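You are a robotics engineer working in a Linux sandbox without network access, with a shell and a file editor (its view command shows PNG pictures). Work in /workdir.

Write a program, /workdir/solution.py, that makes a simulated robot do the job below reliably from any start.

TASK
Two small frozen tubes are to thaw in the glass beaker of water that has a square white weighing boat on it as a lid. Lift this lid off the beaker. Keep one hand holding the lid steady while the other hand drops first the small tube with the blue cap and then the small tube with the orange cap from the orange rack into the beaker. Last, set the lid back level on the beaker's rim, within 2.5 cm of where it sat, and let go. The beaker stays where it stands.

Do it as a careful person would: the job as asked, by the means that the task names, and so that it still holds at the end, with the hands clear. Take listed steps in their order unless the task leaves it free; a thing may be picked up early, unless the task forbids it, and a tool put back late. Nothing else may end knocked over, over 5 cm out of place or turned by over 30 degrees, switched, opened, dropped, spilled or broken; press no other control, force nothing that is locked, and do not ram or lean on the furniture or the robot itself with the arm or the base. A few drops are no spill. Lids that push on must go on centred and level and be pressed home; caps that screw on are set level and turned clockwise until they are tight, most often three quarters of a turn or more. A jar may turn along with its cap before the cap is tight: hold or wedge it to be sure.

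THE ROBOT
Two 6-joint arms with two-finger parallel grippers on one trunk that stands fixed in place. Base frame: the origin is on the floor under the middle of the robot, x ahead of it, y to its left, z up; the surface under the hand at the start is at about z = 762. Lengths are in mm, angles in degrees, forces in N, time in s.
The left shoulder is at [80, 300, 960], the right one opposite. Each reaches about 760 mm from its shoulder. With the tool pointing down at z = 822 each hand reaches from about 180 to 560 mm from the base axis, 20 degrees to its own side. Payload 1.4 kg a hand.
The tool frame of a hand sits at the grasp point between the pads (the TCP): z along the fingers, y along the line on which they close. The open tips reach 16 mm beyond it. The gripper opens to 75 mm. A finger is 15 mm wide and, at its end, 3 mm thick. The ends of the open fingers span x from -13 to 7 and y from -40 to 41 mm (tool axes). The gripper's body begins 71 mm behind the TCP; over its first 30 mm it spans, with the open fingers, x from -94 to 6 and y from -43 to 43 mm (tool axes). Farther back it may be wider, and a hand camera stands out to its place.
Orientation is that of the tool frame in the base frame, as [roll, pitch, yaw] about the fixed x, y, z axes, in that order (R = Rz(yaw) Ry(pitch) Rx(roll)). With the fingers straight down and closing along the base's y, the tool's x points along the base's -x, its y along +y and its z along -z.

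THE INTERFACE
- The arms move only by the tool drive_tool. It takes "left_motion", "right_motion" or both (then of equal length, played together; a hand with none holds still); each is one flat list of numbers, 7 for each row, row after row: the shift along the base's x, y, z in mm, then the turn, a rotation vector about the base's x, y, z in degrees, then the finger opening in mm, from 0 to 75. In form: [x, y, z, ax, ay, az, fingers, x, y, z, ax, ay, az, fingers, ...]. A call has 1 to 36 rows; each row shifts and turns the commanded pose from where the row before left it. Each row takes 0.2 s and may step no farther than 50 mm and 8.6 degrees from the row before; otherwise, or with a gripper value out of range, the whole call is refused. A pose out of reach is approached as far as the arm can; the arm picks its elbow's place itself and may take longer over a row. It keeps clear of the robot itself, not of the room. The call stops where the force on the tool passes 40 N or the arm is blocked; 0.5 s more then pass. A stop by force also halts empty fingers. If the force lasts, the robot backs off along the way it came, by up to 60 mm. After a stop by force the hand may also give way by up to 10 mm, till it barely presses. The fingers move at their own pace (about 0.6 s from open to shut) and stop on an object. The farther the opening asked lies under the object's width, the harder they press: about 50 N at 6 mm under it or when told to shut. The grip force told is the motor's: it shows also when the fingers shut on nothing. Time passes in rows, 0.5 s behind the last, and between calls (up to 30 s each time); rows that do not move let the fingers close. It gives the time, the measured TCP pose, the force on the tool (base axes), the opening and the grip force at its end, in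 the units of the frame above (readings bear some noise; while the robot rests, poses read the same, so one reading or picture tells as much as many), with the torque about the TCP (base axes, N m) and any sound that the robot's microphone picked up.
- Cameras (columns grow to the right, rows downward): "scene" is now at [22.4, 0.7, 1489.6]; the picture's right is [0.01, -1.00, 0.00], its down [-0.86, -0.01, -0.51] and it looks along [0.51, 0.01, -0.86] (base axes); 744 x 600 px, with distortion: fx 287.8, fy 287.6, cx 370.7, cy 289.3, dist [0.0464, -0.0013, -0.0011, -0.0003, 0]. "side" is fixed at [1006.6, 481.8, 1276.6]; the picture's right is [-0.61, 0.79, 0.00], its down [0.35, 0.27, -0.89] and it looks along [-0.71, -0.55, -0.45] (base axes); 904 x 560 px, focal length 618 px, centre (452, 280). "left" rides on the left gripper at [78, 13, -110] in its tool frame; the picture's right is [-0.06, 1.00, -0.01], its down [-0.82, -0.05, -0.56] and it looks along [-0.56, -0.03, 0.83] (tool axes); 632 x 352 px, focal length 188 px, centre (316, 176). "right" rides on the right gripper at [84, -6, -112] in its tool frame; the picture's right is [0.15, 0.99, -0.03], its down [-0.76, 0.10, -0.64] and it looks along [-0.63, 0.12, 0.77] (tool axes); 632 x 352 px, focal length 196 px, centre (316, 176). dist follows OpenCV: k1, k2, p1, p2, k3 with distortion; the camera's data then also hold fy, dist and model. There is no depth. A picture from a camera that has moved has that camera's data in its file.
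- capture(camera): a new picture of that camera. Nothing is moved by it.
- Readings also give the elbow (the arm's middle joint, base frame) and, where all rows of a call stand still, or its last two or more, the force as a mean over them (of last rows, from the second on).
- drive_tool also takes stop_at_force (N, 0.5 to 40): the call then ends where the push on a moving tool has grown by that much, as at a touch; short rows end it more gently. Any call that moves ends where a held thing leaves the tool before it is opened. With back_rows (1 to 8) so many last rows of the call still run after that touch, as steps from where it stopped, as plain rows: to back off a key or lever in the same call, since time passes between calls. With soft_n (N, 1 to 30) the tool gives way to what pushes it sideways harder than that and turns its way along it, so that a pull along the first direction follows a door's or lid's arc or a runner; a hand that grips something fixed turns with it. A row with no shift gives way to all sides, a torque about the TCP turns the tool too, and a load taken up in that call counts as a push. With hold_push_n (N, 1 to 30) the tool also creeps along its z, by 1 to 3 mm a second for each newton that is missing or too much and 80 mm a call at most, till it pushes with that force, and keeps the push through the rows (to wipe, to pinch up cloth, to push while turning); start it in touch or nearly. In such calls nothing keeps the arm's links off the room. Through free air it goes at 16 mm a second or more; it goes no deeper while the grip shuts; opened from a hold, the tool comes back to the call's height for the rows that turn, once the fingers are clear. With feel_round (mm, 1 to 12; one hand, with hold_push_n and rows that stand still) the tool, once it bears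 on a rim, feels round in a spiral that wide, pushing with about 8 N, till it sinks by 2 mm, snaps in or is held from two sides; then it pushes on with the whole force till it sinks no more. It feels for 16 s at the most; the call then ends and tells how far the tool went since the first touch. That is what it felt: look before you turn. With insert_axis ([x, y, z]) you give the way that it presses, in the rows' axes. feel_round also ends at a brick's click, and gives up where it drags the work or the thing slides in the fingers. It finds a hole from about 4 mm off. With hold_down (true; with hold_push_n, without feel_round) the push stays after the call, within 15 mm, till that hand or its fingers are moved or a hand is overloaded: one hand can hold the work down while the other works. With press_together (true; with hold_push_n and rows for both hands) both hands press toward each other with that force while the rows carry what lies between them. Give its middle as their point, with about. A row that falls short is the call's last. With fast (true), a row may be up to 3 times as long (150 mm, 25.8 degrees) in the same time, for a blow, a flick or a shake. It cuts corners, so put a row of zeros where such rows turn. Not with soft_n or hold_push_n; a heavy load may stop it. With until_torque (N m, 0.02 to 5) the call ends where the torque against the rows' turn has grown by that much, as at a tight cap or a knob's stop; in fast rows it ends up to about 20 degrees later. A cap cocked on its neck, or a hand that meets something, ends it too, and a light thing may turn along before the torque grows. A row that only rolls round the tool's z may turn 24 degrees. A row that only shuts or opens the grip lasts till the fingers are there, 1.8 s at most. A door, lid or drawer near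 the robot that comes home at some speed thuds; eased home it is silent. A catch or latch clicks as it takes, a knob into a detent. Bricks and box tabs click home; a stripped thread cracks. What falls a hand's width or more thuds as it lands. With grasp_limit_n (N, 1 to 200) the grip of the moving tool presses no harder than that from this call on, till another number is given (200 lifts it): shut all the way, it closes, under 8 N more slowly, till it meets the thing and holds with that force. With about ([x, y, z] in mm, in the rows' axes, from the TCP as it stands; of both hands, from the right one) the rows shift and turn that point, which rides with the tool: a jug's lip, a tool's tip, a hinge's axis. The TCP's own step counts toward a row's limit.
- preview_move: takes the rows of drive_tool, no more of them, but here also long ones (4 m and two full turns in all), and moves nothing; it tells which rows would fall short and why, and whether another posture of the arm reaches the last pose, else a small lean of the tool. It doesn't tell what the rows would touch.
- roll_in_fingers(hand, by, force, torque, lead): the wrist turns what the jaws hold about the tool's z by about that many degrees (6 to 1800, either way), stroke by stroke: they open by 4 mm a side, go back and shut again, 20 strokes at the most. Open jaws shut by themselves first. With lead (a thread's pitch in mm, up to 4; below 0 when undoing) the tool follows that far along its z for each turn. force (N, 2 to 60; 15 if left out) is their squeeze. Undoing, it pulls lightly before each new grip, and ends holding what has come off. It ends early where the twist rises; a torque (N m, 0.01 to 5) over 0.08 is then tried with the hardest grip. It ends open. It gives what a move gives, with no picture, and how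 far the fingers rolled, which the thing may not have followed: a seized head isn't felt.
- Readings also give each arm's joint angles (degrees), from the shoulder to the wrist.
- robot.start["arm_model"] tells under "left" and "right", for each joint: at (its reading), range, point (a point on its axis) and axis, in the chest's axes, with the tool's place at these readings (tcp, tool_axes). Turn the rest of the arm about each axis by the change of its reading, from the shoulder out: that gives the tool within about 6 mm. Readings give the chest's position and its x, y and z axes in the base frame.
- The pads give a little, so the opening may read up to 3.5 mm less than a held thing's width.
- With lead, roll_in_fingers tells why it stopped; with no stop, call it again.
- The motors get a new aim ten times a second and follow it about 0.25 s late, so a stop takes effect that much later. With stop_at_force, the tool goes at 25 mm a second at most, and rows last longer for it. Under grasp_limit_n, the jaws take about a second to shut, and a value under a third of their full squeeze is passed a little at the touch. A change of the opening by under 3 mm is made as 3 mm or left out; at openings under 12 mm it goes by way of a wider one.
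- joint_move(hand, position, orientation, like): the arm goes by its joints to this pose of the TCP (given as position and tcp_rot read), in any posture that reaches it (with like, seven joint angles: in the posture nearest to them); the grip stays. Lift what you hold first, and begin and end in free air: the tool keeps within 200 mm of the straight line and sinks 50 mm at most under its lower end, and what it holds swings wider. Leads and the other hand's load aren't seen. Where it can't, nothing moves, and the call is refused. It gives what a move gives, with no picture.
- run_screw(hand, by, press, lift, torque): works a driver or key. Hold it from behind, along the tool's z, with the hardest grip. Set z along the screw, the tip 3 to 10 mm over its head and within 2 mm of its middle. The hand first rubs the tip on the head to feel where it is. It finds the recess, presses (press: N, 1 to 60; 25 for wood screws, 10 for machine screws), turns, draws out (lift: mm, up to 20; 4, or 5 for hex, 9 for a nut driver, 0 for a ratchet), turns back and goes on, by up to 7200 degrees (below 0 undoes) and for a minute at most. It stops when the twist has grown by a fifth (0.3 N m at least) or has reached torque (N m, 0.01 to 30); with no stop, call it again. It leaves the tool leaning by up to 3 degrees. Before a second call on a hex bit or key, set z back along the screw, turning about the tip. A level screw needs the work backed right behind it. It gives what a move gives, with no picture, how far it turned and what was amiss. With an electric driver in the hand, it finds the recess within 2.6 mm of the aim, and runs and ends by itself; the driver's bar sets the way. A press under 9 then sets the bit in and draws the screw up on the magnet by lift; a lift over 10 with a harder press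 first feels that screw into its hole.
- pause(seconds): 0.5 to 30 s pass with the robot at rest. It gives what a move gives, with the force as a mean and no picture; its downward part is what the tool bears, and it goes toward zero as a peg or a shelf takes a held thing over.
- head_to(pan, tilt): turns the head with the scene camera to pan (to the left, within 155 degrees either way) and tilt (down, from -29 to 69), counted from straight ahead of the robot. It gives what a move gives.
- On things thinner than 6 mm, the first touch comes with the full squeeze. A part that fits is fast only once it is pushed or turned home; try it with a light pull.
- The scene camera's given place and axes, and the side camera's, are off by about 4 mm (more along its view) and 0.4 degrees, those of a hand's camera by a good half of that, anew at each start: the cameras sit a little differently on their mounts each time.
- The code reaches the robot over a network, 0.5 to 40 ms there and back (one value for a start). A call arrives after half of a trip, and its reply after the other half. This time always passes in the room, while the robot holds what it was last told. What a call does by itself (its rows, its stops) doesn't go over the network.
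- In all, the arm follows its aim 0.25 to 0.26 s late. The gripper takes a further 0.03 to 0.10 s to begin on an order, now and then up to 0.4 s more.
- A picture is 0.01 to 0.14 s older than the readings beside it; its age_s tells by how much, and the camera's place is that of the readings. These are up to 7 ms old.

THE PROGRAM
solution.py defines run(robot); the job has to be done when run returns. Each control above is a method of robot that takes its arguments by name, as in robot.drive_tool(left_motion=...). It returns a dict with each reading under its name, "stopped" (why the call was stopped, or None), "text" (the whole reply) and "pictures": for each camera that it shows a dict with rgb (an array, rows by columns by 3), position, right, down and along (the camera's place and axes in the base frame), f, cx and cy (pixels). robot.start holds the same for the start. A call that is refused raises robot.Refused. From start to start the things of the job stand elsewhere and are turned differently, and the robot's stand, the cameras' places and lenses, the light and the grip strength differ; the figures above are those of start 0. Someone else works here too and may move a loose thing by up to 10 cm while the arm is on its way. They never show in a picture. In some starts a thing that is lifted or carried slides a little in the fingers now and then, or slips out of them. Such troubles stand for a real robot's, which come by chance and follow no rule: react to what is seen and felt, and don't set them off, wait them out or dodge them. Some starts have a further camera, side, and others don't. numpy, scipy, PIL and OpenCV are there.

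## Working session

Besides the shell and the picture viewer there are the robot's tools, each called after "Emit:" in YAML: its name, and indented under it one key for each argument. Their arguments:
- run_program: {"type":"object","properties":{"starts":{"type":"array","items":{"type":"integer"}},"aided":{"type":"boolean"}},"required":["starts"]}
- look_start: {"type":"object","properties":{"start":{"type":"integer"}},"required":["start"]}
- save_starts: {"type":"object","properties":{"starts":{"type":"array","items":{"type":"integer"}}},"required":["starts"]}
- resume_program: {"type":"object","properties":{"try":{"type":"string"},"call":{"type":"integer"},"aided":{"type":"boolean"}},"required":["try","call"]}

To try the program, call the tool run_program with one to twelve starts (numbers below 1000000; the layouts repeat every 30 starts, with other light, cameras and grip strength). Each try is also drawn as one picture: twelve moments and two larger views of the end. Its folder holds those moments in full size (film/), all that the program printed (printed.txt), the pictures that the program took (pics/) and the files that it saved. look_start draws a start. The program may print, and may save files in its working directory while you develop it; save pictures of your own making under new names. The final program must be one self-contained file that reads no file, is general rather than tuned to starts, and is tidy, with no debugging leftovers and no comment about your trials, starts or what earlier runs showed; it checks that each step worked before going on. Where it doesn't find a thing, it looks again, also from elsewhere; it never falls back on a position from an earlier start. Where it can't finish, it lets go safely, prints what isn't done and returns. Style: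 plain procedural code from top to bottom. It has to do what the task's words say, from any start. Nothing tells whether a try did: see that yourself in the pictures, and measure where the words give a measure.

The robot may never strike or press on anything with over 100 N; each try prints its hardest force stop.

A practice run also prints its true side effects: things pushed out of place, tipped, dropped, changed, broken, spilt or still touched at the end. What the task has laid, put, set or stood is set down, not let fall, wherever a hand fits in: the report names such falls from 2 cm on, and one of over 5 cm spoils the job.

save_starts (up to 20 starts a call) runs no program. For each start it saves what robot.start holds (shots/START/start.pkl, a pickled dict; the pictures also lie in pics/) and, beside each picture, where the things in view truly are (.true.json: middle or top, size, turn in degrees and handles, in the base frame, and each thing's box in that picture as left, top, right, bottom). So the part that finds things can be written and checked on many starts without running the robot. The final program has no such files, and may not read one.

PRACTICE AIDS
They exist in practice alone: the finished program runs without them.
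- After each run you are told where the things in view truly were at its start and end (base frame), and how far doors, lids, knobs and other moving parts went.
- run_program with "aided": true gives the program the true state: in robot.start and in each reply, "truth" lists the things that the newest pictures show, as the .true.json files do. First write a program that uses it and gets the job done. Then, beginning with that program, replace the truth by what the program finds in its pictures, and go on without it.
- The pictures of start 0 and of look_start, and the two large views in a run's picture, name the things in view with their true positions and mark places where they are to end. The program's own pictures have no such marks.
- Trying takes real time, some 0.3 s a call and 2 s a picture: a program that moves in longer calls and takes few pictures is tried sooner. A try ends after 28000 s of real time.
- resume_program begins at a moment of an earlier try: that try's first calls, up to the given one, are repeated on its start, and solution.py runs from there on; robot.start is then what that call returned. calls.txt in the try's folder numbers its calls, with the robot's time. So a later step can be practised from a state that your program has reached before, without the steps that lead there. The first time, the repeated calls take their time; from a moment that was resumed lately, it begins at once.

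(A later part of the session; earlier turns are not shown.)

View /workdir/runs/026_start7104/film.png

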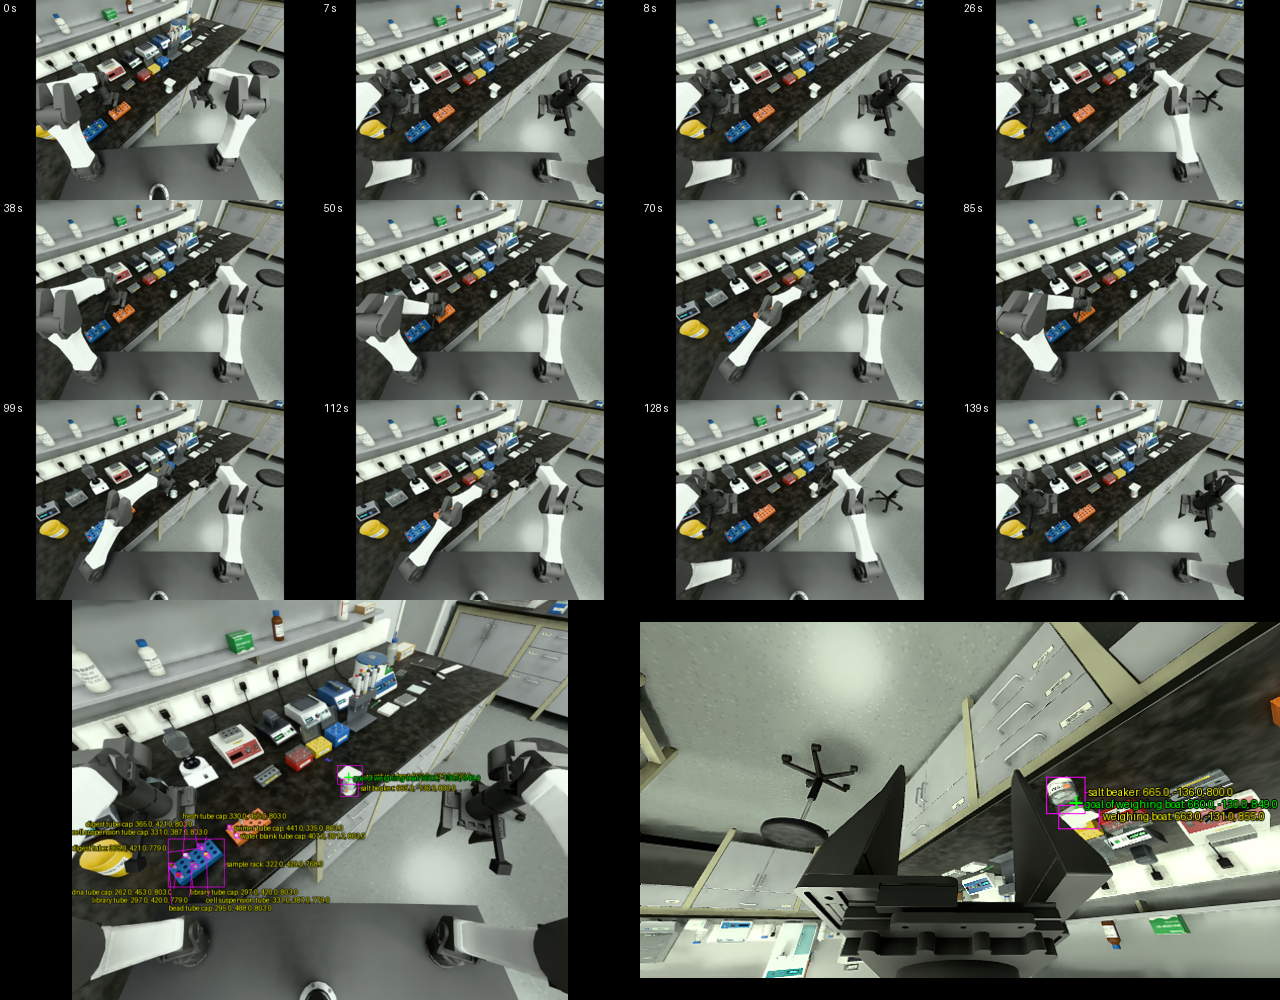

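```bash
cd /workdir && sed -n 997,1277p solution.py
```

```text
# ---------------------------------------------------------------- going to the things

def travel(rig, arm, goal):
    """Goes up clear of the things on the bench, then to the goal."""
    now = hand_pose(rig, arm)
    rise = max(min(goal[0][2], BENCH_Z + arm["offset"][2] + 170) - now[0][2], 0)
    back = 0.4 * max(rise - 30, 0) * outward_from(arm, now[0])
    move(rig, arm, [shifted(now, min(rise, 30) * UP), shifted(now, rise * UP - back), goal], 18 if arm["load"] else 25)
    if distance(hand_pose(rig, arm)[0], goal[0]) > 10:
        reset_aim(rig, arm)


def park(rig, arm):
    """Draws the hand up and back, out of the head camera's and the other hand's way."""
    heading = np.copysign(12, arm["points"][0][1])
    goal = flat(arm["points"][0]) + yaw(heading) @ [240, 0, BENCH_Z + 250], tool_turn(heading, 15)
    if distance(hand_pose(rig, arm)[0], goal[0]) > 20:
        travel(rig, arm, goal)


def clear_the_view(rig):
    park(rig, rig["dropper"])
    if holds(rig, rig["holder"]):
        hold_lid_aside(rig)
    else:
        park(rig, rig["holder"])


def find(rig, arm, thing):
    """Takes the hand to where it sees the thing well, and measures it from there."""
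    if thing["name"] in rig["missing"]:
        clear_the_view(rig)
        survey(rig, thing)
    for _ in range(3):
        expected, (depth, height) = known_pose(rig, arm, thing)[0], thing["viewing"]
        height = max(height, known_pose(rig, arm, BEAKER)[0][2] + 48 - expected[2]) + 15 * (rig["setbacks"] % 3)
        travel(rig, arm, viewing_pose(arm, expected, depth, height))
        if not arm["load"] and arm["opening"] < 75:
            set_fingers(rig, arm, 75.0)
        pose, view = measure(rig, arm, thing, view_past_tube(rig, arm))
        if distance(pose[0], expected) < 40:
            return pose, view
    rig["missing"].add(thing["name"])
    raise Setback(f"the {thing['name']} does not stay in its place")


def close_in(rig, arm, thing, grasp, way):
    """Steers the open hand along way to the grasp, keeping the thing in sight. Gives the thing's pose."""
    pose = known_pose(rig, arm, thing)
    grasp, way = relative(pose, grasp), way @ pose[1]
    for back, within, step, leeway in ((45, 6, 20, 4), (22, 4, 7, 2.5), (0, 2, 7, 2.5)):
        settle(rig, arm, composed(pose, shifted(grasp, -back * way)), within, step)
        seen = track(rig, arm, thing, leeway)
        if seen is None:
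            move(rig, arm, [composed(pose, shifted(grasp, -45 * way))], 8)
            raise Setback(f"the {thing['name']} is no longer where it was")
        pose = seen
    if distance(hand_pose(rig, arm)[0], composed(pose, grasp)[0]) > 2.5:
        settle(rig, arm, composed(pose, grasp))
    return pose


# ---------------------------------------------------------------- the steps of the job

def look_around(rig):
    clear_the_view(rig)
    survey(rig, RACK)
    survey(rig, LID)
    rig["seen"]["beaker"] = shifted(rig["seen"]["lid"], -LID_DEPTH * UP)
    rig["overview"] = without(head_view(rig), [placed(rig["seen"]["lid"], 1.1 * lid_points())])


def take_lid(rig):
    """Picks the lid up from wherever it lies, and lifts it to the carrying height."""
    arm, seated = rig["holder"], "lid" not in rig["touched"]
    park(rig, rig["dropper"])
    rough, _ = find(rig, arm, LID)
    if seated:
        arm["seen"]["beaker"] = shifted(rough, -LID_DEPTH * UP)
    elif rough[0][2] < bench_height(rig, arm) + 0.55 * LID_DEPTH:
        raise Setback("the lid lies upside down")
    arm["opening"] = 32.0
    lid = close_in(rig, arm, LID, *plan_lid_grasp(rig, arm, rough))
    if seated:
        arm["seen"]["beaker"] = shifted(lid, -LID_DEPTH * UP)
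        arm["offset"] = arm["offset"] + lid[0] - rough[0]
    grip(rig, arm, lid, "lid", LID_GAP)
    rig["missing"].add("lid")
    raised = shifted(hand_pose(rig, arm), 20 * UP)
    move(rig, arm, [raised, carrying_pose(rig, arm, flat(lid[0]) + (lid_seat(rig)[2] + LIFT) * UP)], 8)
    look_at_held_lid(rig, arm)


def hold_lid_aside(rig):
    arm = rig["holder"]
    if not holds(rig, arm):
        take_lid(rig)
    tool = hand_pose(rig, arm)
    lid = composed(tool, arm["load"])
    if distance(flat(lid[0]), flat(lid_seat(rig))) < 105:
        aside = cheapest(holding_poses(rig, arm, lid, tool))
        if aside is None:
            raise Setback("there is no room to hold the lid aside")
        move(rig, arm, [carrying_pose(rig, arm, flat(lid[0]) + (lid_seat(rig)[2] + LIFT) * UP), aside], 15)


def take_tube(rig, colour):
    """Takes the tube from the rack, or from where it has fallen. Tells whether it was found."""
    arm = rig["dropper"]
    rack, view = find(rig, arm, RACK)
    caps = read_rack(view, rack)
    slot = cheapest([(-brilliance(rgb, colour), place) for place, rgb in caps if brilliance(rgb, colour) > 0.2])
    if colour not in rig["touched"]:
        rig["others"] = [place for place, _ in caps if place is not slot]
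    if slot is None or colour in rig["touched"]:
        clear_the_view(rig)
        fallen = spot_fallen_tube(rig, colour, arm["last_held"] if colour in rig["touched"] else rack[0])
        if fallen and pick_up_tube(rig, colour, fallen):
            return True
        if slot is None:
            return False
        rack, _ = find(rig, arm, RACK)
    arm["opening"] = 36.0
    grasp = plan_tube_grasp(rig, arm, placed(rack, slot))
    rack = close_in(rig, arm, RACK, grasp, unit(0.4 * unit(flat(grasp[1][:, 2])) - UP))
    grip(rig, arm, (placed(rack, slot), np.eye(3)), colour, TUBE_GAP)
    move(rig, arm, [shifted(hand_pose(rig, arm), 40 * UP)], 8)
    return True


def pick_up_tube(rig, colour, spotted):
    """Picks up the tube that the head has spotted. Tells whether the hand saw it there too."""
    arm = rig["dropper"]
    travel(rig, arm, viewing_pose(arm, placed(spotted, TUBE_MIDDLE), 0, 125))
    rough = lying_tube(without(hand_view(rig, arm), other_tubes(rig)), colour, spotted[0], 50)
    if rough is None:
        return False
    grasp, side = plan_pick_up(rig, arm, rough)
    arm["opening"] = 24.0
    settle(rig, arm, shifted(grasp, side + 40 * UP), 4, 15)
    tube = lying_tube(without(hand_view(rig, arm), other_tubes(rig)), colour, rough[0], 25)
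    if tube is None:
        return False
    grasp = shifted(grasp, placed(tube, TUBE_MIDDLE) - placed(rough, TUBE_MIDDLE))
    move(rig, arm, [shifted(grasp, side + 17 * UP)], 8)
    settle(rig, arm, shifted(grasp, 16 * UP), 2.5)
    touch_down(rig, arm, grasp)
    grip(rig, arm, tube, colour, TUBE_GAP)
    move(rig, arm, [shifted(grasp, 40 * UP)], 8)
    if over_rack(rig, grasp[0]) and track(rig, arm, RACK, 6) is None:
        touch_down(rig, arm, grasp)
        set_fingers(rig, arm, 16.0)
        raise Setback("the rack came up with the tube")
    return True


def drop_tube(rig, colour):
    arm = rig["dropper"]
    beaker = find(rig, arm, BEAKER)[0][0]
    settle(rig, arm, reach_pose(arm, beaker + 64 * UP - 45 * outward_from(arm, beaker), 45), 8, 15)
    look_into_beaker(rig, arm)
    drop = plan_drop(rig, arm, 5 if colour == "blue" else -5)
    settle(rig, arm, shifted(drop, 32 * UP), 7)
    settle(rig, arm, drop, 3.5)
    if not holds(rig, rig["holder"]):
        raise Setback("the lid is no longer in the hand")
    set_fingers(rig, arm, 24.0)
    move(rig, arm, [shifted(drop, 45 * UP)], 15)


def lies_in_beaker(rig, colour):
    arm = rig["dropper"]
    arm["opening"] = 75.0
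    beaker = known_pose(rig, arm, BEAKER)[0]
    for height in (75, 130):
        travel(rig, arm, viewing_pose(arm, beaker, BEAKER_HEIGHT, height))
        if shows_cap_in_water(hand_view(rig, arm), beaker, colour):
            return True
    clear_the_view(rig)
    survey(rig, BEAKER)
    return shows_cap_in_water(head_view(rig), rig["seen"]["beaker"][0], colour)


def transfer_tube(rig, colour):
    arm = rig["dropper"]
    hold_lid_aside(rig)
    if holds(rig, arm) or take_tube(rig, colour):
        drop_tube(rig, colour)
    elif colour in rig["touched"] and over_beaker(rig, arm["last_held"]):
        # The beaker's label can hide a cap from every camera.
        print(f"The {colour} cap is not in sight; its tube left the hand over the beaker and lies nowhere else.")
        return
    if not lies_in_beaker(rig, colour):
        raise Setback(f"the tube with the {colour} cap does not show in the beaker")


def put_lid_back(rig):
    arm, moved = rig["holder"], "beaker" in rig["missing"]
    park(rig, rig["dropper"])
    if not holds(rig, arm):
        take_lid(rig)
    if moved:
        rig["missing"].discard("beaker")
        clear_the_view(rig)
        survey(rig, BEAKER)
    seat = lid_seat(rig)
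    settle(rig, arm, carrying_pose(rig, arm, seat + LIFT * UP), 5, 15)
    view = look_at_held_lid(rig, arm)
    if not moved and not edge_on(view, composed(view["tool"], arm["load"])):
        check_beaker(rig, arm, view)
    settle(rig, arm, carrying_pose(rig, arm, seat + 10 * UP), 3)
    look_at_held_lid(rig, arm)
    move(rig, arm, [carrying_pose(rig, arm, seat - UP)], 5)
    look_at_held_lid(rig, arm)
    tool = hand_pose(rig, arm)
    lid = composed(tool, arm["load"])
    if distance(lid[0], seat) > 11 or tilt_of(lid[1]) > 8:
        raise Setback("the lid does not come down level on the rim")
    set_fingers(rig, arm, 32.0)
    arm["seen"]["lid"] = lid
    rig["missing"].discard("lid")
    free = shifted(tool, 42 * UP + 17 * unit(flat(tool[0] - lid[0])))
    move(rig, arm, [free, shifted(free, 30 * UP - 25 * outward_from(arm, seat))], 10)
    lid, _ = measure(rig, arm, LID, hand_view(rig, arm))
    if distance(lid[0], seat) > 14 or tilt_of(lid[1]) > 6:
        raise Setback("the lid does not lie level on the rim")
    arm["opening"] = 75.0
    park(rig, arm)


def let_go(rig, arm, outline):
    """Sets down on the bench what the hand still holds, and draws the hand back."""
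    if holds(rig, arm):
        pose = plan_set_down(rig, arm, outline)
        travel(rig, arm, shifted(pose, 130 * UP))
        move(rig, arm, [shifted(pose, 15 * UP)], 15)
        touch_down(rig, arm, pose)
        set_fingers(rig, arm, 28.0)
    park(rig, arm)


def give_up(rig, tubes):
    undone = [f"the tube with the {colour} cap is not in the beaker" for colour in tubes]
    undone.append("the lid is not back on the beaker" if "lid" in rig["touched"] else "the lid was not lifted")
    for _ in range(2):
        try:
            let_go(rig, rig["dropper"], tube_points())
            if holds(rig, rig["holder"]):
                put_lid_back(rig)
                undone.pop()
        except (Setback, rig["robot"].Refused) as setback:
            print("Setback:", setback)
    try:
        let_go(rig, rig["holder"], lid_points())
    except (Setback, rig["robot"].Refused) as setback:
        print("Setback:", setback)
    print("Not done:", "; ".join(undone) or "nothing")


def run(robot):
    rig = {"robot": robot, "reading": robot.start, "head": None, "overview": None, "setbacks": 0,
           "holder": make_arm(robot.start, LID_HAND), "dropper": make_arm(robot.start, TUBE_HAND),
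           "seen": {},           # the things' poses by the head's camera
           "missing": set(),     # things that the head has to find anew before a hand goes for them
           "touched": set(),     # things that a hand has gripped, so that they may lie anywhere
           "others": []}         # where the rack's other tubes stand
    tubes = ["blue", "orange"]
    while rig["setbacks"] < ATTEMPTS:
        try:
            if rig["overview"] is None:
                look_around(rig)
            while tubes:
                transfer_tube(rig, tubes[0])
                tubes.pop(0)
            put_lid_back(rig)
            print("Done: both tubes are in the beaker, and the lid is back on it.")
            return
        except (Setback, robot.Refused) as setback:
            print("Setback:", setback)
            rig["setbacks"] += 1
    give_up(rig, tubes)
```

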